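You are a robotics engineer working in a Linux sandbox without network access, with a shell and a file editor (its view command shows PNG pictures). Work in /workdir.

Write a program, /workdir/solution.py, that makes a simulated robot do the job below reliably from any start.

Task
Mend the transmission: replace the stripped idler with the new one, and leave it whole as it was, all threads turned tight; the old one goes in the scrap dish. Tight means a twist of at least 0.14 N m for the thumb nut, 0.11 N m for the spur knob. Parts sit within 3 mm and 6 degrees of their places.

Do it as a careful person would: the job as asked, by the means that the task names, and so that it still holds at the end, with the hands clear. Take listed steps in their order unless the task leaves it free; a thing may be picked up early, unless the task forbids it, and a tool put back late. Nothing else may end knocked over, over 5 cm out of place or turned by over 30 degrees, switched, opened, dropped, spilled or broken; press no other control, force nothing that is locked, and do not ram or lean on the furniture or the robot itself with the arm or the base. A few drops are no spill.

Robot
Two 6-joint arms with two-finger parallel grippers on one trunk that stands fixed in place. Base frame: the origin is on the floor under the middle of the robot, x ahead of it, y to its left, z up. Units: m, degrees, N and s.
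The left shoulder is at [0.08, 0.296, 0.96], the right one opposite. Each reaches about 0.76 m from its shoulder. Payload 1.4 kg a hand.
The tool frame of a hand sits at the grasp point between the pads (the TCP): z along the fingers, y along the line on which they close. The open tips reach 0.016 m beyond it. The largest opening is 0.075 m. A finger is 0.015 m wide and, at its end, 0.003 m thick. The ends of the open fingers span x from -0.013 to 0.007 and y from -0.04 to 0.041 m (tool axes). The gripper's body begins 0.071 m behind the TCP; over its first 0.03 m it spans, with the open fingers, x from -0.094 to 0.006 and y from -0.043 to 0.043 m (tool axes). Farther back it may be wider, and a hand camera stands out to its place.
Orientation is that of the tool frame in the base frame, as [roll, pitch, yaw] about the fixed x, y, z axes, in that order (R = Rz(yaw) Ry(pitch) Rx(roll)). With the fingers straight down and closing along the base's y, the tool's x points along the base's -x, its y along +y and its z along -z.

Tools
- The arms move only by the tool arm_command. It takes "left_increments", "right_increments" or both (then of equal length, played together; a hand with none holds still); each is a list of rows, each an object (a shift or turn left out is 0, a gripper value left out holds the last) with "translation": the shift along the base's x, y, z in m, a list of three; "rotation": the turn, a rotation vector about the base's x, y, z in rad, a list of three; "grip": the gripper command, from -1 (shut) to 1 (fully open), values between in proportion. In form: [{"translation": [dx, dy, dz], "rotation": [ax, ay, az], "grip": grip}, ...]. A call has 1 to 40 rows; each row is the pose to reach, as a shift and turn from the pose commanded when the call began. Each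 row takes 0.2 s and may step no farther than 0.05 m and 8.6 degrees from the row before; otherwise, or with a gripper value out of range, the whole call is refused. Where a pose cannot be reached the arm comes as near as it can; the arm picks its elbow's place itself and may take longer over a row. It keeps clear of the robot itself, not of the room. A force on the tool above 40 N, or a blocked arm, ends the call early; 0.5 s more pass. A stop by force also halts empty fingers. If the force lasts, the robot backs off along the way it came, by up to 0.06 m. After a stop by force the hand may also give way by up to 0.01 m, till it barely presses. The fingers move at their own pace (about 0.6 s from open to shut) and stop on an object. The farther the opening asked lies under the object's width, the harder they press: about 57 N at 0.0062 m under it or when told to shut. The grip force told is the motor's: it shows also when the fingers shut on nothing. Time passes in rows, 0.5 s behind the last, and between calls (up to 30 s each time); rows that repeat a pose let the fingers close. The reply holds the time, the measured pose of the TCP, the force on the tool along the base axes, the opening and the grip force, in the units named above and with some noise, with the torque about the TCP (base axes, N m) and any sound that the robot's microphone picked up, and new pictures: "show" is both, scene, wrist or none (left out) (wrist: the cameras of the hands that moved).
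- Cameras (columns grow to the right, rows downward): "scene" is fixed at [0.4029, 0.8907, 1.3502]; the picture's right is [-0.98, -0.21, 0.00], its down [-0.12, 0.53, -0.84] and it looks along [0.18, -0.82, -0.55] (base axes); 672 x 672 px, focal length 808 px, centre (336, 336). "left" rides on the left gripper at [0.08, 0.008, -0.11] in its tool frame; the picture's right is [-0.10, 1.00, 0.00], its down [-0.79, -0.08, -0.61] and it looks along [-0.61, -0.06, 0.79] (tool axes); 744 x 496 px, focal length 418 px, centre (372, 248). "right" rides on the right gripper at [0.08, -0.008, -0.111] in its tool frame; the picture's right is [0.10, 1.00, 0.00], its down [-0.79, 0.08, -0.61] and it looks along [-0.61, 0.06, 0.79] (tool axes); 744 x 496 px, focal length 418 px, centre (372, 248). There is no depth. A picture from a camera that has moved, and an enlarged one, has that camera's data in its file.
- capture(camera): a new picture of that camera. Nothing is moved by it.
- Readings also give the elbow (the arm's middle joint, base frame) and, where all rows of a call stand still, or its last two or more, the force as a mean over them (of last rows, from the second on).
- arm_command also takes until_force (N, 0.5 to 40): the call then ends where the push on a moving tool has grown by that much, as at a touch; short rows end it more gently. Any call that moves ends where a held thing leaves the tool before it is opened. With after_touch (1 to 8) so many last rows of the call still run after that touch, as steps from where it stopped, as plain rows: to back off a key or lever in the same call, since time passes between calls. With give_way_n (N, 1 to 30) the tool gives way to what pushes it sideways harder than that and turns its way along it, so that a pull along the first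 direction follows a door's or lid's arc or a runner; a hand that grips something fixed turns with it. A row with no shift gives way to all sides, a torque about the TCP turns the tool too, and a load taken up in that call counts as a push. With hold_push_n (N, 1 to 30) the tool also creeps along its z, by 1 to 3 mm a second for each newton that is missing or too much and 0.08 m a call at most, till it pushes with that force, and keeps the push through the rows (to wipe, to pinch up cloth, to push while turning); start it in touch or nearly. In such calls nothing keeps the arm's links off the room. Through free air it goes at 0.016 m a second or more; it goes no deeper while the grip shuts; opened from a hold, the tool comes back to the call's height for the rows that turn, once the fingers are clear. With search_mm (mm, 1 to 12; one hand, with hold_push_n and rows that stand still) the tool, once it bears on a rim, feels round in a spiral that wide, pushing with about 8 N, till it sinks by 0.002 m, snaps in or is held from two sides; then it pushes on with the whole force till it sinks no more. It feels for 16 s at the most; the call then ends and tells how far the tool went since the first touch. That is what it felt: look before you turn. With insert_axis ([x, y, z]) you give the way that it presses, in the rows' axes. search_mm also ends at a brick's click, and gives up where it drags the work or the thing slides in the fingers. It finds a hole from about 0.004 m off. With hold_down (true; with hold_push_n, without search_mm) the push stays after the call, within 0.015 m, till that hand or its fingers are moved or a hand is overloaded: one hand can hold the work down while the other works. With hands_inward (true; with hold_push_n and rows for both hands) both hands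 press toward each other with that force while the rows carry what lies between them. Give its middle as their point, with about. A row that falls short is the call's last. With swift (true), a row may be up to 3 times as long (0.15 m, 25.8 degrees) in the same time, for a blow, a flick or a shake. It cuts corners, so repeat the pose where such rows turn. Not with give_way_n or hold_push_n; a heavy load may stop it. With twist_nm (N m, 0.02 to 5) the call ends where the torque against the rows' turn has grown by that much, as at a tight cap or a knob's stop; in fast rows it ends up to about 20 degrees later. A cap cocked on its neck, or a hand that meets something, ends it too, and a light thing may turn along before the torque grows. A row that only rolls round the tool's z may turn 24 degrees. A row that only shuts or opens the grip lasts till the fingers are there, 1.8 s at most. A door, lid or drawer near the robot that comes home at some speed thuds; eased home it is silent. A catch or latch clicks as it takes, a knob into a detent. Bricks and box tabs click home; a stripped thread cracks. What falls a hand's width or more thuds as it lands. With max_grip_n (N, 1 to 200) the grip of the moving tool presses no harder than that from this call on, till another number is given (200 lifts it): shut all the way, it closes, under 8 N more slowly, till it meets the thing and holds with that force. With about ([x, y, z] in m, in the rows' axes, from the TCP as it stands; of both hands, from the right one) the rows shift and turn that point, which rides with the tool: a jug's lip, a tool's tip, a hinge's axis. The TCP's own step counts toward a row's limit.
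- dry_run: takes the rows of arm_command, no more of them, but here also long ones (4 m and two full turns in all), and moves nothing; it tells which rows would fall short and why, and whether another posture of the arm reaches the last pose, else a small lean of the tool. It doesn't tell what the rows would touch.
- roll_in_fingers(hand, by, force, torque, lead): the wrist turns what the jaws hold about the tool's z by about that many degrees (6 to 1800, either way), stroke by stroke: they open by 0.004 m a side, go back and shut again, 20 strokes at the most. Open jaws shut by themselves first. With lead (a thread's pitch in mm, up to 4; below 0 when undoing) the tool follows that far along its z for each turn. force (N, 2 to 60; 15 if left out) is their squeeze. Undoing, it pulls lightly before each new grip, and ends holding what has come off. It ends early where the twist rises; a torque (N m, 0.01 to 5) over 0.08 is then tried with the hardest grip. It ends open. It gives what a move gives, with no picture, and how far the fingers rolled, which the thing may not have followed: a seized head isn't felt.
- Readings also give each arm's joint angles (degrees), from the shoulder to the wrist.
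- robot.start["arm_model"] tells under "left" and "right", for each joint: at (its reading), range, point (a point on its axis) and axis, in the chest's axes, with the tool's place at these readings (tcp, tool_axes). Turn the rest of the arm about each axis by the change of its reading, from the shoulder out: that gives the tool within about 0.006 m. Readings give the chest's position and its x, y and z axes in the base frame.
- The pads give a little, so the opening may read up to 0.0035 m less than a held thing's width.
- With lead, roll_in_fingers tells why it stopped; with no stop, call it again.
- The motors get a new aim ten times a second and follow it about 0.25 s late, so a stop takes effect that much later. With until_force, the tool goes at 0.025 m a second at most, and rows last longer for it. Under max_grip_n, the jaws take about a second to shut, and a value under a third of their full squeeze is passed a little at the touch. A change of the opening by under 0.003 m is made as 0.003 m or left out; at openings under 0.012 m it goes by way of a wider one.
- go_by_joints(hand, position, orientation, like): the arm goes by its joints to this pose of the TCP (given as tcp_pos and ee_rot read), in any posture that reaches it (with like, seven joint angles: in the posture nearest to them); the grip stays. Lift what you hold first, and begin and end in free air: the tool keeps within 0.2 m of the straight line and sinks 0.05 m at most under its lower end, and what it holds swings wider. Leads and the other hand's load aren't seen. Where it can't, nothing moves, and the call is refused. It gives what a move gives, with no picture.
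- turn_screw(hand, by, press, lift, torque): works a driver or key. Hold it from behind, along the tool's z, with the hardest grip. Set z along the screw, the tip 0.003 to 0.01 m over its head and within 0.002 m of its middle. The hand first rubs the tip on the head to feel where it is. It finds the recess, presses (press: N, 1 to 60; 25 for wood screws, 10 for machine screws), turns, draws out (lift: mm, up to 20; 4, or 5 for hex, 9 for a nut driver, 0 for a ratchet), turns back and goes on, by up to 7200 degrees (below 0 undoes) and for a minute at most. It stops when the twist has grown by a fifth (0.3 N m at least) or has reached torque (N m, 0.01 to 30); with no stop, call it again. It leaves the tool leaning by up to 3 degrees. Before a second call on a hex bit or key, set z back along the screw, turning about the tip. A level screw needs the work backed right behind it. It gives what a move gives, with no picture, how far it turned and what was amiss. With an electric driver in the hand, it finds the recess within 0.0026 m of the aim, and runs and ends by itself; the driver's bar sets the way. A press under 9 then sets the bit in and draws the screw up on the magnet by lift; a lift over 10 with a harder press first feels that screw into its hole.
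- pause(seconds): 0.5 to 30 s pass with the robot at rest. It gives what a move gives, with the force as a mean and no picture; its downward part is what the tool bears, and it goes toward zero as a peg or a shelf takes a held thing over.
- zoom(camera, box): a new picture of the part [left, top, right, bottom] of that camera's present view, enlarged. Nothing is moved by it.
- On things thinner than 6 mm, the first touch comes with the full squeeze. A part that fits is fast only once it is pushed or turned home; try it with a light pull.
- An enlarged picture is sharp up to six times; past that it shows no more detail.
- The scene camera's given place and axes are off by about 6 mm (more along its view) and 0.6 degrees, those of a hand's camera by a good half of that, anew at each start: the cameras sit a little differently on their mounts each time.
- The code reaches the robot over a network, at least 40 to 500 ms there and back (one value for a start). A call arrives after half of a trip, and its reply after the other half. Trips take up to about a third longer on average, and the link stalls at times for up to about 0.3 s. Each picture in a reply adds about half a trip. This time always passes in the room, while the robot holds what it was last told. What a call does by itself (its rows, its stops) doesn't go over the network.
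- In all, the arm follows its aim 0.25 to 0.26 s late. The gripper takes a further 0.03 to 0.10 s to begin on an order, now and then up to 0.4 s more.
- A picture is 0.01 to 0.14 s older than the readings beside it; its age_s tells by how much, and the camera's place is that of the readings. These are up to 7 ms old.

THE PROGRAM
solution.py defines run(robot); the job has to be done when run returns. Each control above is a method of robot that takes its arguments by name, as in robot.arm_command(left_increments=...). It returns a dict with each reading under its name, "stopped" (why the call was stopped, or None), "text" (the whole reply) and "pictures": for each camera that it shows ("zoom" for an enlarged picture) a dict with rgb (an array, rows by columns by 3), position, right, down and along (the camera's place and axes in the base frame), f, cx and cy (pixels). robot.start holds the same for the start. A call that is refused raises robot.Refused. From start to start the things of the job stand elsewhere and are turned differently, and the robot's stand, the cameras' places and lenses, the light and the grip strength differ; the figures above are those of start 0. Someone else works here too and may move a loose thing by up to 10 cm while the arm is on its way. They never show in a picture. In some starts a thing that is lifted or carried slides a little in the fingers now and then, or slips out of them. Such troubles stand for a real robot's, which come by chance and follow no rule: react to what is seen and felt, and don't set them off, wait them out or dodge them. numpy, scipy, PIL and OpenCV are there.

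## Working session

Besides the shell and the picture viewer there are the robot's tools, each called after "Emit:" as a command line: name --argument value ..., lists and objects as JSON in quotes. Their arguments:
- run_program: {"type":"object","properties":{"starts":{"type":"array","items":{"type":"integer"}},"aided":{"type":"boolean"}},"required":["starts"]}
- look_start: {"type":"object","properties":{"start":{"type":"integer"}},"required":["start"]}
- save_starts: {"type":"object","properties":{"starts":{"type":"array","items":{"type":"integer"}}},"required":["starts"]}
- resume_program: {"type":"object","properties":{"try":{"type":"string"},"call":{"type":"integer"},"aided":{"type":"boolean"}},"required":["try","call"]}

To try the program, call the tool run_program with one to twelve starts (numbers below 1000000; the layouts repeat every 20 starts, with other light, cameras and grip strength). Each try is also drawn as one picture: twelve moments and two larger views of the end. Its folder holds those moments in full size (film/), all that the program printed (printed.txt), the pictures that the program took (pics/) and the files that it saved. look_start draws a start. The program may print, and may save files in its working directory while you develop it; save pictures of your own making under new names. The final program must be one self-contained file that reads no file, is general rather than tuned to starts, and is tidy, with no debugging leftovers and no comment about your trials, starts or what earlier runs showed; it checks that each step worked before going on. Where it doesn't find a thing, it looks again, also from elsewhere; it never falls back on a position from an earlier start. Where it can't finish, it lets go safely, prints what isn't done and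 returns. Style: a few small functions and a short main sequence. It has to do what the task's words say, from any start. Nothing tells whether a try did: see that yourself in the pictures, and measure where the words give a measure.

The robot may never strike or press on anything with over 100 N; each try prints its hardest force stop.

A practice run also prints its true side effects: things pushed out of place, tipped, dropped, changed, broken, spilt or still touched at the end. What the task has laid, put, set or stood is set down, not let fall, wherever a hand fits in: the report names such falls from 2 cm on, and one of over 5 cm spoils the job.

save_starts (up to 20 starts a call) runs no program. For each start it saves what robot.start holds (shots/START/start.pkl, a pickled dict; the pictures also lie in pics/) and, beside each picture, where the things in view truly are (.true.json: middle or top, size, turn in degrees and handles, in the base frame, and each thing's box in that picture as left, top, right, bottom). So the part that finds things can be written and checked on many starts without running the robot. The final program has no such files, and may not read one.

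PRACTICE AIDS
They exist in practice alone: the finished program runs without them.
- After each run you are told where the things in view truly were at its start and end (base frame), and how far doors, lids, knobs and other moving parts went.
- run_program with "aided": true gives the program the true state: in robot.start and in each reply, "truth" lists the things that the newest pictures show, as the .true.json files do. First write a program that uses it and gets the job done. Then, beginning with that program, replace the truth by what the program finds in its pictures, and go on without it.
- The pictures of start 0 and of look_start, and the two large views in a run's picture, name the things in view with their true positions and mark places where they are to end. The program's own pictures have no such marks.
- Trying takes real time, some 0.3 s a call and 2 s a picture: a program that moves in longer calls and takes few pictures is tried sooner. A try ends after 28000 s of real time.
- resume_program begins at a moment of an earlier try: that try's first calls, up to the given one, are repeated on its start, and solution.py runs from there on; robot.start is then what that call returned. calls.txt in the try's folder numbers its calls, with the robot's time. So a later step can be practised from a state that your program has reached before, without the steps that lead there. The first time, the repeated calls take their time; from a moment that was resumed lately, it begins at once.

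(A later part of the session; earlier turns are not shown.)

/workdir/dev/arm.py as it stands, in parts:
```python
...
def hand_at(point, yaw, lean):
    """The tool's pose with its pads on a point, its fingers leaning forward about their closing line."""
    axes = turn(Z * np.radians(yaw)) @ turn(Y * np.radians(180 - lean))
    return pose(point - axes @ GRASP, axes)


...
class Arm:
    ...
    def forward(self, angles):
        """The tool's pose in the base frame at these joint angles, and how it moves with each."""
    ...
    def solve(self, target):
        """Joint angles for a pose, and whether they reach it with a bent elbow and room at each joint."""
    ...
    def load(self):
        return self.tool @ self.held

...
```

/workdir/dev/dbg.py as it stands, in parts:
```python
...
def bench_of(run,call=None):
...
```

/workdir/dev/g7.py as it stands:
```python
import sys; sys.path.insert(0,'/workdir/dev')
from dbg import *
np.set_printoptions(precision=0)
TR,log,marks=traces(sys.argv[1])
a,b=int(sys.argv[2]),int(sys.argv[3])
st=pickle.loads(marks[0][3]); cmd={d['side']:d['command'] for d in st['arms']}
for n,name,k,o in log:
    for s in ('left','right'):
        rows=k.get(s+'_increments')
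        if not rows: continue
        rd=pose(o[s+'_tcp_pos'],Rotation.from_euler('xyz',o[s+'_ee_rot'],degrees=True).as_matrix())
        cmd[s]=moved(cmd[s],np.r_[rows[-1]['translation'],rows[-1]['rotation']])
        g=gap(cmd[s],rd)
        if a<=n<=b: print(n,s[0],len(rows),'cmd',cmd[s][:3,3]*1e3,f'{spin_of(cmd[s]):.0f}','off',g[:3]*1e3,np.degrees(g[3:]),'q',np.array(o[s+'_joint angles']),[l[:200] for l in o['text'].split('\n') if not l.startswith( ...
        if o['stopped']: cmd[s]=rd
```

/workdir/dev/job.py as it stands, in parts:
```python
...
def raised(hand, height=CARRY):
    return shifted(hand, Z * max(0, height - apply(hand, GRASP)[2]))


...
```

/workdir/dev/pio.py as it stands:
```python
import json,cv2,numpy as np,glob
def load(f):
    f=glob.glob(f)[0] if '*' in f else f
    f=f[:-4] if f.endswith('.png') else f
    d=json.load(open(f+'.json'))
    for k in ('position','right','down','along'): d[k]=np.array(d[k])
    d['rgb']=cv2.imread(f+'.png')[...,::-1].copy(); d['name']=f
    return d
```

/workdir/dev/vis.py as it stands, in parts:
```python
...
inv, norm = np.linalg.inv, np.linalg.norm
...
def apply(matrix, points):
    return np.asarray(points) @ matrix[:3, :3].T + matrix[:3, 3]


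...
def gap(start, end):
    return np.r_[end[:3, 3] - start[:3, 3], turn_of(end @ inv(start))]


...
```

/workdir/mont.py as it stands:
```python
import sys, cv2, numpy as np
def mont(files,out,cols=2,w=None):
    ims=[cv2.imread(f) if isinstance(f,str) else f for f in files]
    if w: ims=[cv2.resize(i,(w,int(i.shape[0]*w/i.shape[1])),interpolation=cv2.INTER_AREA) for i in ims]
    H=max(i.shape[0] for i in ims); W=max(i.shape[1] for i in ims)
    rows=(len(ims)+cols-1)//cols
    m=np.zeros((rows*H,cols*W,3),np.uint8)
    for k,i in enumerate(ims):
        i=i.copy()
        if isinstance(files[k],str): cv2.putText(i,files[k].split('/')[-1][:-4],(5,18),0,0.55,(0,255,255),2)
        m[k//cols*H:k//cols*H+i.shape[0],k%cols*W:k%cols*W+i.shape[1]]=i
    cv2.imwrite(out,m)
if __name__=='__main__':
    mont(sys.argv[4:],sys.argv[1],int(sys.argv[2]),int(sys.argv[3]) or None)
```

```bash
cd /workdir && python3 - <<'EOF'
import pickle,numpy as np
np.set_printoptions(precision=0,suppress=True,linewidth=200)
R=np.array(pickle.load(open('/tmp/rec.pkl','rb')))
for r in R:
    if r[1] in(0.1,0.3) or (r[1]==0.2 and r[0]>0.05 and r[2]==0): print(r[:2]*1e3,r[2:4],f'x {r[4]*1e3:.0f} P',r[5:8]*1e3,'q',r[8:])
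EOF
```

```text
[  8. 100.] [ 0. 12.] x 292 P [157. 100. 853.] q [ 40.  26. 128.  17.  98.  39.]
[  8. 100.] [ 0. 20.] x 308 P [160. 100. 833.] q [ 41.  25. 132.   9. 103.  39.]
[  8. 100.] [ 0. 35.] x 325 P [160. 100. 792.] q [ 45.  23. 141. -10. 114.  39.]
[  8. 100.] [-45.  20.] x 264 P [159. 205. 833.] q [ 44.  18. 142.  -1.  90.  -1.]
[  8. 100.] [45. 20.] x 278 P [173.  -5. 833.] q [ 46.  26. 128.  26. 110.  91.]
[  8. 100.] [-90.  20.] x 228 P [228. 248. 833.] q [ 47.  16. 146.   4.  77. -41.]
[  8. 100.] [-30.  12.] x 275 P [158. 168. 853.] q [ 43.  24. 131.  13.  93.  12.]
[  8. 300.] [ 0. 12.] x 292 P [157. 300. 853.] q [  0.  15. 147.   7.  90.  -0.]
[  8. 300.] [ 0. 20.] x 308 P [160. 300. 833.] q [  0.  13. 151.  -4.  90.  -0.]
[  8. 300.] [ 0. 35.] x 325 P [160. 300. 792.] q [  0.  12. 163. -30.  90.  -0.]
[  8. 300.] [-45.  20.] x 264 P [159. 405. 833.] q [ -4.   7. 158.   2.  75. -47.]
[  8. 300.] [45. 20.] x 278 P [173. 195. 833.] q [  4.   9. 155.   2. 105.  47.]
[  8. 300.] [-90.  20.] x 228 P [228. 448. 833.] q [ -7.   6. 158.  18.  70. -97.]
[  8. 300.] [-30.  12.] x 275 P [158. 368. 853.] q [  1.  12. 150.   7.  84. -29.]
[ 60. 100.] [ 0. 12.] x 184 P [ 49. 100. 905.] q [ 57.   5. 141.  28. 100.  56.]
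[ 60. 100.] [ 0. 20.] x 192 P [ 44. 100. 885.] q [ 61.   2. 144.  24. 107.  59.]
[ 60. 100.] [ 0. 35.] x 325 P [160. 100. 844.] q [ 45.  12. 138.   4. 114.  39.]
[ 60. 100.] [-45.  20.] x 227 P [122. 205. 885.] q [ 51.   3. 144.  13.  92.   5.]
[ 60. 100.] [45. 20.] x 226 P [121.  -5. 885.] q [ 55.  12. 132.  39. 110. 100.]
[ 60. 100.] [-90.  20.] x 226 P [226. 248. 885.] q [ 47.   4. 142.  19.  77. -41.]
[ 60. 100.] [-30.  12.] x 210 P [ 93. 168. 905.] q [ 53.   7. 138.  24.  95.  22.]
[ 60. 200.] [ 0. 12.] x 184 P [ 49. 200. 905.] q [ 38. -14. 157.  27.  97.  37.]
[ 60. 200.] [ 0. 20.] x 221 P [ 73. 200. 885.] q [ 35. -13. 158.  19. 101.  34.]
[ 60. 200.] [ 0. 35.] x 325 P [160. 200. 844.] q [ 27.  -0. 153.  -5. 105.  22.]
[ 60. 300.] [ 0. 12.] x 234 P [ 99. 300. 905.] q [  0. -10. 155.  23.  90.  -0.]
[ 60. 300.] [ 0. 20.] x 245 P [ 97. 300. 885.] q [  0. -16. 160.  16.  90.  -0.]
[ 60. 300.] [ 0. 35.] x 325 P [160. 300. 844.] q [  0.  -6. 159.  -8.  90.  -0.]
[ 60. 300.] [-45.  20.] x 227 P [122. 405. 885.] q [ -5. -17. 160.  24.  75. -48.]
[ 60. 300.] [45. 20.] x 226 P [121. 195. 885.] q [  5. -18. 160.  24. 105.  48.]
[ 60. 300.] [-90.  20.] x 226 P [226. 448. 885.] q [ -7.  -9. 154.  38.  70. -97.]
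[ 60. 300.] [-30.  12.] x 210 P [ 93. 368. 905.] q [  1. -16. 159.  27.  84. -28.]
[110. 100.] [ 0. 12.] x 174 P [ 39. 100. 955.] q [ 59.  -4. 136.  42. 100.  59.]
[110. 100.] [ 0. 20.] x 175 P [ 27. 100. 935.] q [ 64.  -7. 139.  39. 108.  63.]
[110. 100.] [ 0. 35.] x 179 P [ 14. 100. 894.] q [ 75. -10. 144.  36. 124.  72.]
[110. 100.] [-45.  20.] x 202 P [ 97. 205. 935.] q [ 55.  -9. 141.  28.  94.  10.]
[110. 100.] [45. 20.] x 202 P [ 97.  -5. 935.] q [ 59.   3. 129.  53. 109. 105.]
[110. 100.] [-90.  20.] x 208 P [208. 248. 935.] q [ 51.  -6. 138.  32.  77. -38.]
[110. 100.] [-30.  12.] x 193 P [ 76. 168. 955.] q [ 56.  -2. 134.  37.  95.  25.]
[110. 200.] [ 0. 12.] x 174 P [ 39. 200. 955.] q [ 40. -25. 150.  45.  98.  39.]
[110. 200.] [ 0. 20.] x 175 P [ 27. 200. 935.] q [ 46. -32. 154.  43. 104.  45.]
[110. 200.] [ 0. 35.] x 209 P [ 44. 200. 894.] q [ 50. -37. 160.  33. 116.  45.]
[110. 300.] [ 0. 12.] x 256 P [121. 300. 955.] q [  0. -13. 143.  38.  90.  -0.]
[110. 300.] [ 0. 20.] x 270 P [122. 300. 935.] q [  0. -18. 148.  30.  90.  -0.]
[110. 300.] [ 0. 35.] x 270 P [105. 300. 894.] q [  0. -35. 161.  19.  90.  -0.]
[110. 300.] [-45.  20.] x 202 P [ 97. 405. 935.] q [ -6. -34. 155.  46.  75. -49.]
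[110. 300.] [45. 20.] x 202 P [ 97. 195. 935.] q [  6. -34. 155.  46. 105.  49.]
[110. 300.] [-90.  20.] x 208 P [208. 448. 935.] q [ -8. -22. 149.  56.  70. -98.]
[110. 300.] [-30.  12.] x 193 P [ 76. 368. 955.] q [  1. -30. 153.  47.  84. -28.]
[200. 200.] [ 0. 12.] x 117 P [ -18.  200. 1045.] q [ 58. -38. 135.  76. 100.  57.]
[200. 200.] [ 0. 20.] x 122 P [ -26.  200. 1025.] q [ 67. -41. 137.  76. 108.  66.]
[200. 200.] [ 0. 35.] x 135 P [-30. 200. 984.] q [ 85. -42. 139.  78. 125.  84.]
[200. 300.] [ 0. 12.] x 189 P [  54.  300. 1045.] q [  0. -35. 135.  68.  90.  -0.]
[200. 300.] [ 0. 20.] x 228 P [  80.  300. 1025.] q [  0. -34. 135.  59.  90.  -0.]
[200. 300.] [ 0. 35.] x 276 P [111. 300. 984.] q [  0. -39. 141.  42.  90.  -0.]
[200. 300.] [-45.  20.] x 170 P [  65.  405. 1025.] q [ -8. -45. 138.  75.  74. -51.]
[200. 300.] [45. 20.] x 167 P [  62.  195. 1025.] q [  8. -46. 138.  75. 106.  52.]
[200. 300.] [-90.  20.] x 178 P [ 178.  448. 1025.] q [  -9.  -34.  134.   83.   70. -100.]
[200. 300.] [-30.  12.] x 154 P [  37.  368. 1045.] q [  2. -44. 138.  76.  84. -28.]
```

```bash
cd /workdir && cat > dev/g9.py <<'EOF'
import sys,re; sys.path.insert(0,'/workdir/dev')
from dbg import *
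np.set_printoptions(precision=0)
b=bench_of(sys.argv[1]); A=b.left; print(np.degrees(A.errors),A.box[:3,3]*1e3)
for part in (b.parts[4],b.parts[5]):
  for yaw in (-90,90):
    for lean in (-10,0,10,20,30,40):
        h=hand_at(apply(part.seat,part.grasp),yaw,lean)
        o=[]
        for H in (h,raised(h,0.09),raised(h)):
            q,ok=A.solve(H); o+=[np.degrees(q),ok,round(norm(gap(A.forward(q)[0],A.box@H)[:3])*1e3)]
        print(part.name,yaw,lean,*o)
EOF
python3 dev/g9.py 022_start0; python3 dev/g7.py 022_start10 478 490 | cut -c1-200
```

```text
[ 1.  1. -2. -2. -1. -2.] [570. 181. 736.]
cover -90 -10 [ 21.  88.   5.  88.  99. -71.] False 8 [ 21.  84.   2.  88.  99. -71.] False 13 [ 21.  83.   2.  88. 100. -71.] False 17
cover -90 0 [ 18.  83.  14.  83.  90. -74.] False 1 [ 18.  81.   6.  88.  90. -74.] False 10 [ 18.  79.   7.  88.  90. -74.] False 11
cover -90 10 [ 14.  72.  33.  72.  80. -77.] False 0 [ 14.  76.  14.  87.  80. -77.] False 1 [ 14.  73.  17.  87.  80. -77.] False 3
cover -90 20 [ 11.  68.  42.  67.  70. -80.] False 0 [ 11.  68.  30.  78.  70. -80.] False 0 [ 11.  70.  23.  83.  70. -80.] False 0
cover -90 30 [  8.  67.  46.  64.  60. -83.] True 0 [  8.  65.  37.  74.  60. -83.] False 0 [  8.  66.  33.  78.  60. -83.] False 0
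cover -90 40 [  4.  68.  47.  63.  50. -87.] True 0 [  4.  65.  40.  72.  50. -87.] False 0 [  4.  65.  37.  76.  50. -87.] False 0
cover 90 -10 [ 5. 68. 45. 66. 80. 93.] True 0 [ 5. 66. 38. 76. 80. 93.] False 0 [ 5. 67. 33. 79. 80. 93.] False 0
cover 90 0 [ 8. 69. 41. 70. 90. 97.] False 0 [ 8. 69. 31. 81. 90. 97.] False 0 [ 8. 70. 24. 86. 90. 97.] False 0
cover 90 10 [ 12.  73.  33.  76. 100. 100.] False 0 [ 12.  76.  15.  88. 100. 100.] False 11 [ 12.  72.  19.  88. 100. 100.] False 6
cover 90 20 [ 15.  82.  14.  88. 109. 104.] False 0 [ 15.  69.  28.  86. 109. 104.] False 12 [ 15.  65.  33.  85. 109. 104.] False 16
cover 90 30 [ 18.  74.  32.  82. 119. 109.] False 16 [ 18.  69.  31.  84. 119. 109.] False 6 [ 18.  67.  31.  84. 119. 109.] False 2
cover 90 40 [ 21.  74.  36.  79. 127. 114.] False 14 [ 21.  70.  31.  82. 127. 114.] False 5 [ 21.  68.  31.  82. 127. 114.] False 8
stripped idler -90 -10 [ 20.  88.   5.  88. 100. -72.] False 5 [ 20.  84.   2.  88. 100. -72.] False 15 [ 20.  83.   2.  88. 100. -72.] False 18
stripped idler -90 0 [ 17.  83.  14.  84.  90. -75.] False 0 [ 17.  72.  23.  84.  90. -75.] False 8 [ 17.  79.   7.  88.  90. -75.] False 14
stripped idler -90 10 [ 14.  72.  35.  71.  80. -78.] False 0 [ 14.  76.  14.  88.  80. -78.] False 0 [ 14.  75.  14.  88.  80. -78.] False 2
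stripped idler -90 20 [ 10.  68.  42.  67.  70. -81.] True 0 [ 10.  68.  31.  78.  70. -81.] False 0 [ 10.  69.  25.  83.  70. -81.] False 0
stripped idler -90 30 [  7.  67.  46.  64.  60. -84.] True 0 [  7.  65.  37.  74.  60. -84.] False 0 [  7.  66.  33.  78.  60. -84.] False 0
stripped idler -90 40 [  4.  68.  47.  64.  50. -88.] True 0 [  4.  65.  40.  73.  50. -88.] False 0 [  4.  65.  36.  77.  50. -88.] False 0
stripped idler 90 -10 [ 4. 68. 45. 66. 80. 93.] True 0 [ 4. 66. 38. 76. 80. 93.] False 0 [ 4. 66. 34. 79. 80. 93.] False 0
stripped idler 90 0 [ 8. 69. 42. 70. 90. 96.] False 0 [ 8. 68. 32. 80. 90. 96.] False 0 [ 8. 69. 25. 85. 90. 96.] False 0
stripped idler 90 10 [ 11.  72.  35.  75. 100.  99.] False 0 [ 11.  75.  16.  88. 100.  99.] False 10 [ 11.  74.  14.  88. 100.  99.] False 16
stripped idler 90 20 [ 14.  82.  14.  88. 109. 103.] False 1 [ 14.  70.  26.  87. 109. 103.] False 9 [ 14.  66.  31.  86. 109. 103.] False 15
stripped idler 90 30 [ 18.  75.  29.  83. 119. 108.] False 13 [ 18.  69.  31.  85. 119. 108.] False 9 [ 18.  67.  31.  84. 119. 108.] False 4
stripped idler 90 40 [ 21.  73.  36.  80. 127. 113.] False 14 [ 21.  70.  31.  83. 128. 113.] False 4 [ 21.  68.  31.  83. 128. 113.] False 7
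478 r 1 cmd [338. 134. 759.] 45 off [ 1. 11. 18.] [ 2. -1.  0.] q [58. 55.  0. 72. 30. 95. 12.] ["right joints allow a turn about the tool's z of: [110.0, -130.0]"]
479 r 1 cmd [338. 133. 758.] 45 off [ 2. 12. 20.] [ 3. -1.  0.] q [58. 55.  0. 72. 30. 95. 12.] ["right joints allow a turn about the tool's z of: [110.0, -130.0]"]
480 r 1 cmd [338. 131. 756.] 45 off [ 2. 13. 22.] [ 3. -1.  0.] q [58. 55.  0. 72. 30. 95. 12.] ["right joints allow a turn about the tool's z of: [110.0, -130.0]"]
481 r 1 cmd [337. 130. 754.] 45 off [ 1. 14. 23.] [ 3. -1.  0.] q [58. 55.  0. 72. 30. 95. 12.] ["right joints allow a turn about the tool's z of: [110.0, -130.0]"]
482 r 1 cmd [338. 129. 753.] 45 off [ 2. 15. 24.] [ 3. -1.  0.] q [58. 55.  0. 72. 30. 95. 12.] ["right joints allow a turn about the tool's z of: [110.0, -130.0]"]
483 r 1 cmd [338. 129. 749.] 45 off [ 2. 15. 28.] [ 3. -1.  0.] q [58. 55.  0. 72. 30. 95. 12.] ["right joints allow a turn about the tool's z of: [110.0, -130.0]"]
484 r 1 cmd [338. 129. 745.] 45 off [ 2. 15. 32.] [ 3. -1.  0.] q [58. 55.  0. 72. 30. 95. 12.] ["right joints allow a turn about the tool's z of: [110.0, -130.0]"]
485 r 1 cmd [338. 129. 741.] 45 off [ 2. 15. 35.] [ 3. -1.  0.] q [58. 55.  0. 72. 30. 95. 12.] ["right joints allow a turn about the tool's z of: [110.0, -130.0]"]
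486 r 1 cmd [338. 129. 748.] 45 off [ 1. 16. 29.] [ 3. -1.  0.] q [58. 55.  0. 72. 30. 95. 12.] ["right joints allow a turn about the tool's z of: [110.0, -130.0]"]
487 r 1 cmd [338. 129. 748.] 45 off [ 2. 17. 32.] [ 4. -1.  0.] q [58. 54.  0. 72. 30. 95. 12.] ["right hand out of reach, approached as far as the arm can: row 1 (row 1: the arm can't take that pose 
488 r 1 cmd [338. 130. 778.] 45 off [-1.  4.  1.] [ 4. -1.  0.] q [58. 52.  0. 78. 26. 94. 12.] ["right joints allow a turn about the tool's z of: [110.0, -130.0]"]
489 r 17 cmd [ 256. -408.  948.] 2 off [-1.  2. -2.] [ 2. -3.  0.] q [-30. -18.   0. 127.  55.  81. -30.] ["right joints allow a turn about the tool's z of: [160.0, -90.0]"]
490 l 12 cmd [341. 129. 796.] -14 off [-1. -1. -2.] [-0. -0.  0.] q [ 31.  18.   0. 130.  11.  94.  17.] ["left joints allow a turn about the tool's z of: [140.0, -100.0]"]
```

```bash
cd /workdir && awk -F'[][]' '$2>=440 && $2<=500' runs/022_start10/log.txt | cut -c1-200; python3 dev/g7.py 022_start10 466 478 | cut -c1-120
```

```text
[441] #29 n32 f1790 share 0.62 d [2.6 0.2 0.4] [ 0.8 -0.6  0.3]
[441] in hand stripped idler [ 2.8  0.4  0.4  0.8 -0.6  0.3] err [3.  2.5 1.5] yaw -60.0 tilt 1
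[448] down stripped idler [  26.9 -315.9    5.7] | r t833 pads [  27.2 -316.1   24.6] lag [ 0.5 -0.6  7.5] -0.2 F [-2.6 -0.7 -0.5] Tz 0.02 w 13.9 sq 47.0
[450] == step 11
[452] #30 n32 f1622 share 0.91 d [0.5 4.7 3.6] [ 0.3 -0.3  1.2]
[452] seen new idler [ 0.6  4.7  3.6  0.3 -0.3 11.9] err [1.6 5.3 4.1] yaw -59.0 tilt 0
[466] grip new idler | r t854 pads [  39.1 -140.7   21.7] lag [ 3.1  1.3 11.3] -0.1 F [-1.5 -1.3  3.7] Tz 0.02 w 13.4 sq 48.6
[469] #31 n32 f1774 share 0.87 d [ 1.4  1.7 -0.6] [ 0.5 -0.2 -0.2]
[469] in hand new idler [ 1.5  1.8 -0.6  0.5 -0.2 -0.2] err [-2.2  5.8  8. ] yaw -29.0 tilt 1
[486] down new idler [-165.3   82.7    6.2] | r t873 pads [-164.6   83.    24.9] lag [ 1.  15.8 28.2] 0.3 F [-2.1 -2.2  7.8] Tz 0.07 w 13.4 sq 48.7
[491] #32 n32 f1542 share 0.89 d [ 0.7 -8.6  2.3] [ 0.3 -0.4  0.7]
[491] seen new idler [ 0.8 -8.5  2.3  0.3 -0.4  0.7] err [-0.5  3.1  2.8] yaw -28.0 tilt 0
466 r 1 cmd [542. -87. 763.] 16 off [ 3.  1. 12.] [ 0. -1. -0.] q [24. 56.  0. 70. 29. 94.  8.] ["right joints allow a t
467 r 1 cmd [543. -87. 793.] 16 off [ -5.  -3. -12.] [-1.  1. -0.] q [24. 55.  0. 69. 34. 94.  8.] ["right joints allow 
468 r 12 cmd [341. 144. 795.] 46 off [0. 3. 3.] [ 0. -0.  0.] q [58. 53.  0. 70. 33. 95. 12.] ["right joints allow a tur
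470 r 1 cmd [339. 143. 775.] 46 off [-1.  3.  4.] [ 1. -0.  0.] q [59. 54.  0. 73. 29. 95. 12.] ["right joints allow a t
471 r 1 cmd [339. 141. 773.] 45 off [-0.  3.  6.] [ 1. -0.  0.] q [58. 54.  0. 72. 30. 95. 12.] ["right joints allow a t
472 r 1 cmd [339. 140. 771.] 45 off [0. 5. 8.] [ 1. -1.  0.] q [58. 54.  0. 72. 30. 95. 12.] ["right joints allow a turn
473 r 1 cmd [339. 139. 769.] 45 off [0. 6. 9.] [ 1. -0.  0.] q [58. 54.  0. 72. 30. 95. 12.] ["right joints allow a turn
474 r 1 cmd [339. 138. 767.] 45 off [ 1.  7. 12.] [ 1. -0.  0.] q [58. 55.  0. 72. 30. 95. 12.] ["right joints allow a t
475 r 1 cmd [339. 137. 765.] 45 off [ 1.  8. 14.] [ 2. -1.  0.] q [58. 55.  0. 72. 30. 95. 12.] ["right joints allow a t
476 r 1 cmd [338. 136. 763.] 45 off [ 1.  9. 15.] [ 2. -1.  0.] q [58. 54.  0. 72. 29. 95. 12.] ["right joints allow a t
477 r 1 cmd [338. 135. 761.] 45 off [ 1. 10. 17.] [ 2. -1.  0.] q [58. 54.  0. 72. 29. 95. 12.] ["right joints allow a t
478 r 1 cmd [338. 134. 759.] 45 off [ 1. 11. 18.] [ 2. -1.  0.] q [58. 55.  0. 72. 30. 95. 12.] ["right joints allow a t
```

```bash
cd /workdir && grep -h -e '] height ' runs/022_*/log.txt | sort -k3,4 | cut -c1-80 | column -c 200; grep -h -e '] in hand' runs/022_start{0,3,10,13}/log.txt | sed -e 's/^[^ ]* in hand//' | sort | cut -c1-100 | column -c 220
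```

```text
bash: column: command not found
bash: column: command not found
```

```bash
cd /workdir && grep -h -e '] height ' runs/022_*/log.txt | sed -e 's/^[^ ]* height//' | sort | paste - - | cut -c1-140; grep -h -e '] in hand' runs/022_start{0,3,10,13}/log.txt | sed -e 's/^[^ ]* in hand//' | sort | sed -e 's/yaw [^ ]*//' | paste - - | cut -c1-200
```

```text
 cover 0.6 [ 0.1 -0.9 -0.1]	 cover 0.6 [-0.  -0.4  0.3]
 cover 0.6 [0.  0.4 0.7]	 cover 0.8 [ 0.2 -0.6  0.3]
 left thumb nut -0.1 [-0.2 -0.   0.1]	 left thumb nut -0.2 [-0.7 -0.3  0.6]
 left thumb nut 3.4 [-1.   0.3  3.8]	 left thumb nut 5.7 [-0.5 -0.7  6.5]
 new idler -0.0 [0.2 0.5 0.5]	 new idler 0.1 [0.2 0.  0.2]
 new idler 0.2 [ 0.  -0.1  0.1]	 new idler 0.2 [0.1 0.  0.3]
 new idler 0.2 [0.2 0.1 0.4]	 right thumb nut 0.0 [-0.3 -0.1  0.3]
 right thumb nut 6.0 [-0.2  0.1  6.1]	 spur gear -1.9 [-0.6  0.2 -1.4]
 cover [ 0.2  0.6  0.5  0.5 -0.7 -0.4] err [ 0.8 -2.8  1.1]  tilt 1	 cover [ 0.7  0.1  0.8  0.3  0.3 -0. ] err [-2.5  4.3  2.8]  tilt 1
 cover [-0.   0.6  0.3  0.7  0.  -0.1] err [ 2.   1.5 -0.5]  tilt 1	 cover [-0.   0.7  0.3  0.2  0.1 -0.3] err [-1.  -3.2 -1.2]  tilt 1
 cover [-0.3  0.   0.6  0.3  0.3  0. ] err [-1.   0.9  2.2]  tilt 0	 cover [-1.8  0.  -0.7 -0.2  0.5  0. ] err [-3.1  4.5  0.4]  tilt 1
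 left thumb nut [ 0.1  0.   0.9  0.4 -0.4  0.1] err [0.5 0.4 0.6]  tilt 1	 left thumb nut [ 0.5  0.   0.9 -0.1 -0.2 -0. ] err [-2.8  0.7  2.7]  tilt 1
 left thumb nut [-0.1 -0.1  0.5 -0.   0.  -0.1] err [ 0.4  1.1 -1. ]  tilt 0	 left thumb nut [-0.4  0.1  0.4 -0.3 -0.4  0.1] err [0.4 0.9 1.2]  tilt 0
 left thumb nut [-0.4 -0.4  0.3  0.3 -0.2  0. ] err [-0.4  1.1 -1.4]  tilt 1	 left thumb nut [-0.5 -0.1  0.5 -0.1 -0.3  0.1] err [5.3 2.  0.8]  tilt 0
 left thumb nut [-0.6 -0.5 -0.1 -0.1  0.3  0. ] err [-0.4 -1.5 -0.3]  tilt 1	 new idler [ 0.1  0.   0.2 -0.1 -0.3 -0.5] err [ 0.4 -0.2  0.4]  tilt 1
 new idler [ 0.2 -0.7  0.5  0.7 -0.4 -0.7] err [-0.5  0.6  0.1]  tilt 1	 new idler [ 1.5  1.8 -0.6  0.5 -0.2 -0.2] err [-2.2  5.8  8. ]  tilt 1
 new idler [-0.2  0.   0.3 -0.1  0.7  0.4] err [ 0.1  0.9 -0. ]  tilt 1	 right thumb nut [-0.  -0.   1.   0.3 -0.2  0. ] err [-0.6  0.2 -0.4]  tilt 0
 right thumb nut [-0.7  0.4 -0.4  0.2 -0.4  0.1] err [0.6 0.5 1.5]  tilt 1	 right thumb nut [-0.7 -0.3 -0.1 -0.4 -0.2 -0. ] err [-0.  -0.6 -0.3]  tilt 1
 right thumb nut [-1.   0.5 -0.4 -0.2 -0.4  0. ] err [1.  3.  1.5]  tilt 0	 right thumb nut [-1.  -0.  -1.9  0.2  0.3  0. ] err [ 6.4  3.3 -1.3]  tilt 0
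 right thumb nut [-1.2  0.4 -0.4  0.6  0.5  0.1] err [-1.6  2.9  2.3]  tilt 1	 spur gear [ 0.1  0.   0.2 -0.1 -1.2 57.3] err [-0.  -0.8 -1. ]  tilt 2
 spur gear [ 0.5 -0.1 -0.2  0.1 -0.4 56.3] err [-1.7  0.1  2.1]  tilt 1	 spur gear [ 0.6 -0.5 -0.4 -0.6  0.4 57.1] err [-0.4  0.5  1.4]  tilt 1
 spur gear [-0.  -0.1 -0.5 -0.   0.4 56.5] err [-1.5 -0.2  0.4]  tilt 0	 spur gear [-0.1 -0.2 -0.5 -0.1  0.7 56.6] err [ 3.  -1.8  0.3]  tilt 1
 spur knob [-0.8 -0.7  0.7  0.2 -0.2  0.1] err [-0.4 -0.5 -0.4]  tilt 1	 spur knob [-1.   0.3  0.6 -0.2 -0.6  0.1] err [-1.8  1.3  1.9]  tilt 0
 spur knob [-1.6  0.4  0.5 -0.6 -0.9  0. ] err [-1.9  0.2  1.2]  tilt 0	 spur knob [-1.7 -0.1  0.1 -0.2  0.2  0. ] err [-1.6  3.7  2.1]  tilt 1
 spur knob [-2.1 -0.2  0.3 -0.2 -0.1  0.1] err [ 5.9  2.5 -0.8]  tilt 0	 stripped idler [ 0.4 -0.1  0.5  0.2 -0.1  6.9] err [-0.2  3.9  1.9]  tilt 0
 stripped idler [ 2.8  0.4  0.4  0.8 -0.6  0.3] err [3.  2.5 1.5]  tilt 1	 stripped idler [ 3.3  0.2 -0.2  0.8 -0.5  0.5] err [ 3.3  1.3 -1.3]  tilt 1
 stripped idler [-0.4  0.1  0.2  0.1  1.1  4.9] err [-0.6  2.   2.3]  tilt 1	 stripped idler [-0.4 -0.   0.7 -0.3  0.  -0.2] err [-0.2 -1.5  2.1]  tilt 0
 stripped idler [-0.9  0.3  0.2 -0.2 -0.4  6.3] err [-2.5  2.3  3.5]  tilt 1	
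```

```bash
cd /workdir && awk -F'[][]' '$2>=536 && $2<=546' runs/022_start13/log.txt | cut -c1-150; grep -B4 'height spur' runs/022_start10/log.txt | cut -c1-150; python3 dev/dbg.py 022_start13 40 41 42 43
```

```text
[542] #42 n20 f418 share 0.93 d [-0.5 -1.2  0.5] [0.1 0.2 0.1]
[545] == over left thumb nut
[546]   feel 0 [-0.1 70.3 58.3] 135.2 | l t937 pads [ 0.1 70.5 68.6] lag [0.7 2.5 0.8] -0.0 F [-3.7  2.1  0.5] Tz 0.02 w 18.8 sq 50.9
[848] #66 n26 f418 share 0.89 d [-0.3 -0.6  1.2] [ 0.  -0.1 -0.1]
   truth top gear [ 0. 30. 40.] -90.0 0; output gear [  0. -29.  31.] -90.0 0; spur gear [ 1. 30. 56.] -90.0 0;
[849] #67 n48 f1207 share 0.91 d [-0.6  0.3 -1.4] [-0.3  0.2  0.3]
[849] #68 n2 f1207 share 0.84 d [-0.  0. -0.] [-0.1  0.1  0.3]
[849] height spur gear -1.9 [-0.6  0.2 -1.4]
```

View /tmp/m1.png

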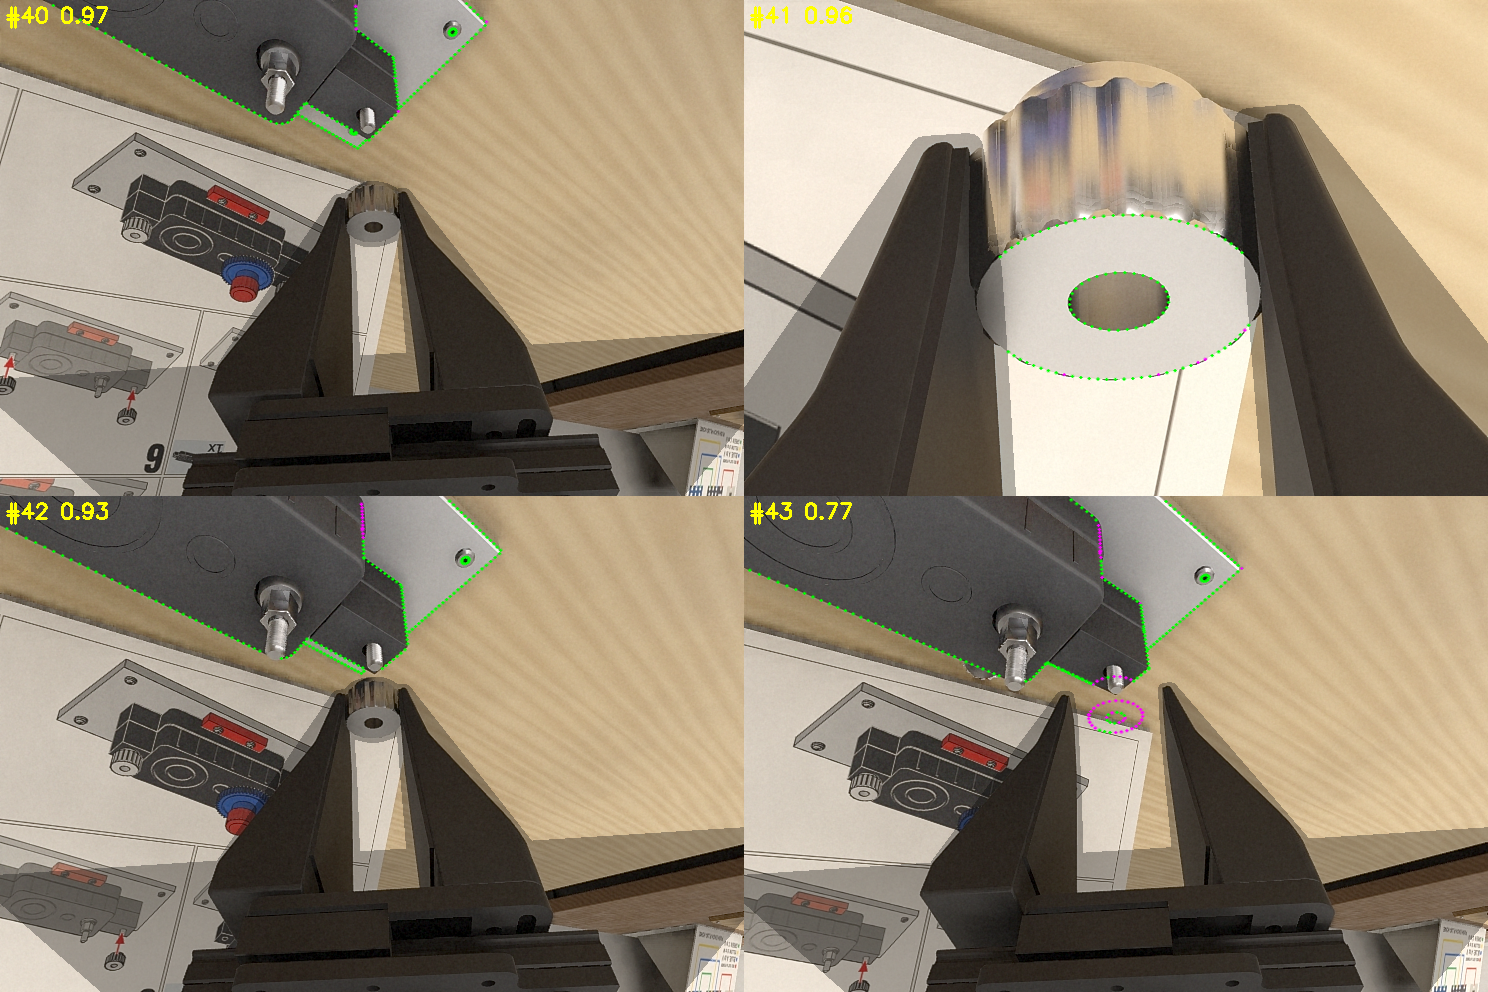

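```bash
cd /workdir && awk -F'[][]' '$2>=505 && $2<=534' runs/022_start13/log.txt | cut -c1-170; ls runs/022_start13/pics | tail -40 | head -20 | tr '\n' ' '
```

```text
[505] == over cover
[506]   feel 0 [ 0.4 -0.5 59.3] 0.0 | l t895 pads [ 0.3 -2.  70.4] lag [-0.1  2.   0.9] -0.0 F [-0.1 -0.4  0.6] Tz -0.03 w 54.5 sq 51.2
[507]   feel 1 [ 0.5 -0.3 56.7] 0.1 | l t896 pads [ 0.5 -1.8 67.8] lag [0.3 2.  1.3] 0.0 F [0.4 0.2 0.6] Tz 0.00 w 54.5 sq 51.2
[508]   feel 2 [ 0.8 -1.  54. ] 0.0 | l t897 pads [ 0.7 -2.5 65.1] lag [0.8 1.1 1.6] 0.0 F [-0.3  0.5  0.4] Tz 0.00 w 54.5 sq 50.5
[509]   feel 3 [-0.1  0.1 46.4] -0.0 | l t898 pads [-0.2 -1.4 57.5] lag [ 0.4  1.5 -3. ] -0.0 F [ 8.7 -3.5 -1.7] Tz 0.02 w 54.5 sq 51.4
[510]   slide [-0.4 -1.3 42.5] | l t899 pads [-0.5 -2.8 53.6] lag [-0.6  1.4 -2.9] -0.2 F [ 9.2 -4.1 -1.3] Tz -0.06 w 54.5 sq 50.8
[511]   slide [-1.1 -0.6 36.3] | l t900 pads [-1.1 -2.1 47.4] lag [-1.2  2.1 -5. ] -0.1 F [ 2.4 -1.5 -0.7] Tz 0.03 w 54.5 sq 50.7
[512]   slide [ 0.1 -0.2 35.6] | l t902 pads [ 0.1 -1.7 46.7] lag [-0.1  2.5 -1.8] -0.2 F [ 0.   1.1 -0.1] Tz -0.04 w 54.5 sq 50.9
[513]   slide [ 0.  -0.9 32.7] | l t903 pads [ 0.1 -2.4 43.8] lag [-0.   1.8 -0.6] -0.1 F [ 0.5 -0.6  0.7] Tz -0.03 w 54.5 sq 51.0
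[514]   slide [-0.3 -1.1 28.2] | l t904 pads [-0.3 -2.6 39.3] lag [-0.4  1.6 -1.2] -0.1 F [ 1.9  0.  -0.6] Tz -0.04 w 54.5 sq 50.6
[515]   slide [-0.4  0.3 23.8] | l t905 pads [-0.4 -1.2 34.9] lag [-0.6  3.  -1.5] -0.1 F [-10.5   4.5   0. ] Tz -0.03 w 54.5 sq 51.0
[516]   slide [-0.2 -1.2 24.4] | l t907 pads [-0.2 -2.7 35.5] lag [-0.4  1.6  3. ] -0.1 F [0.4 0.3 0.9] Tz -0.02 w 54.5 sq 51.5
[517]   slide [-1.  -2.1 24.4] | l t908 pads [-1.  -3.6 35.5] lag [-1.2  0.6  7. ] -0.4 F [ 6.9 -2.9  3.1] Tz -0.09 w 54.5 sq 50.5
[518]   slide [-0.3 -1.6 24.4] | l t909 pads [-0.4 -3.1 35.5] lag [-0.7  1.1 11.1] -0.1 F [ 9.2 -4.1  4.1] Tz -0.22 w 54.5 sq 51.3
[519]   slide [-0.2 -1.8 24. ] | l t911 pads [-0.2 -3.3 35.1] lag [-0.3  0.9 14.7] -0.1 F [ 3.6 -1.2  5.1] Tz -0.02 w 54.5 sq 50.7
[519] home? -1.0
[523] #37 n20 f418 share 0.93 d [ 0.9  0.4 -0.3] [-0.2  0.7  0. ]
[524] #38 n2 f421 share 0.84 d [ 0.1 -0.7  0.3] [ 0.2 -0.2 -0.1]
[524] height cover 0.8 [ 0.2 -0.6  0.3]
[524] == step 13
[526] #39 n2 f1865 share 0.99 d [-1.8  2.5  1.2] [ 0.2 -0.2  0. ]
[526] seen left thumb nut [-1.8  2.6  1.2  0.2 -0.2  0. ] err [-2.   1.9  1.7] yaw -16.0 tilt 0
[531] grip left thumb nut | l t923 pads [-91.1  99.6  11.8] lag [0.3 0.8 1.5] -0.2 F [-1.3  1.3  0.7] Tz -0.05 w 18.8 sq 50.9
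[532] == holding left thumb nut
[534] #40 n20 f418 share 0.97 d [ 0.1  0.4 -0. ] [ 0.5  0.3 -0. ]
540_left.json 540_left.png 541_zoom.json 541_zoom.png 551_left.json 551_left.png 577_left.json 577_left.png 578_zoom.json 578_zoom.png 580_zoom.json 580_zoom.png 589_left.json 589_left.png 590_zoom.json 590_zoom.png 597_left.json 597_left.png 616_left.json 616_left.png 
```

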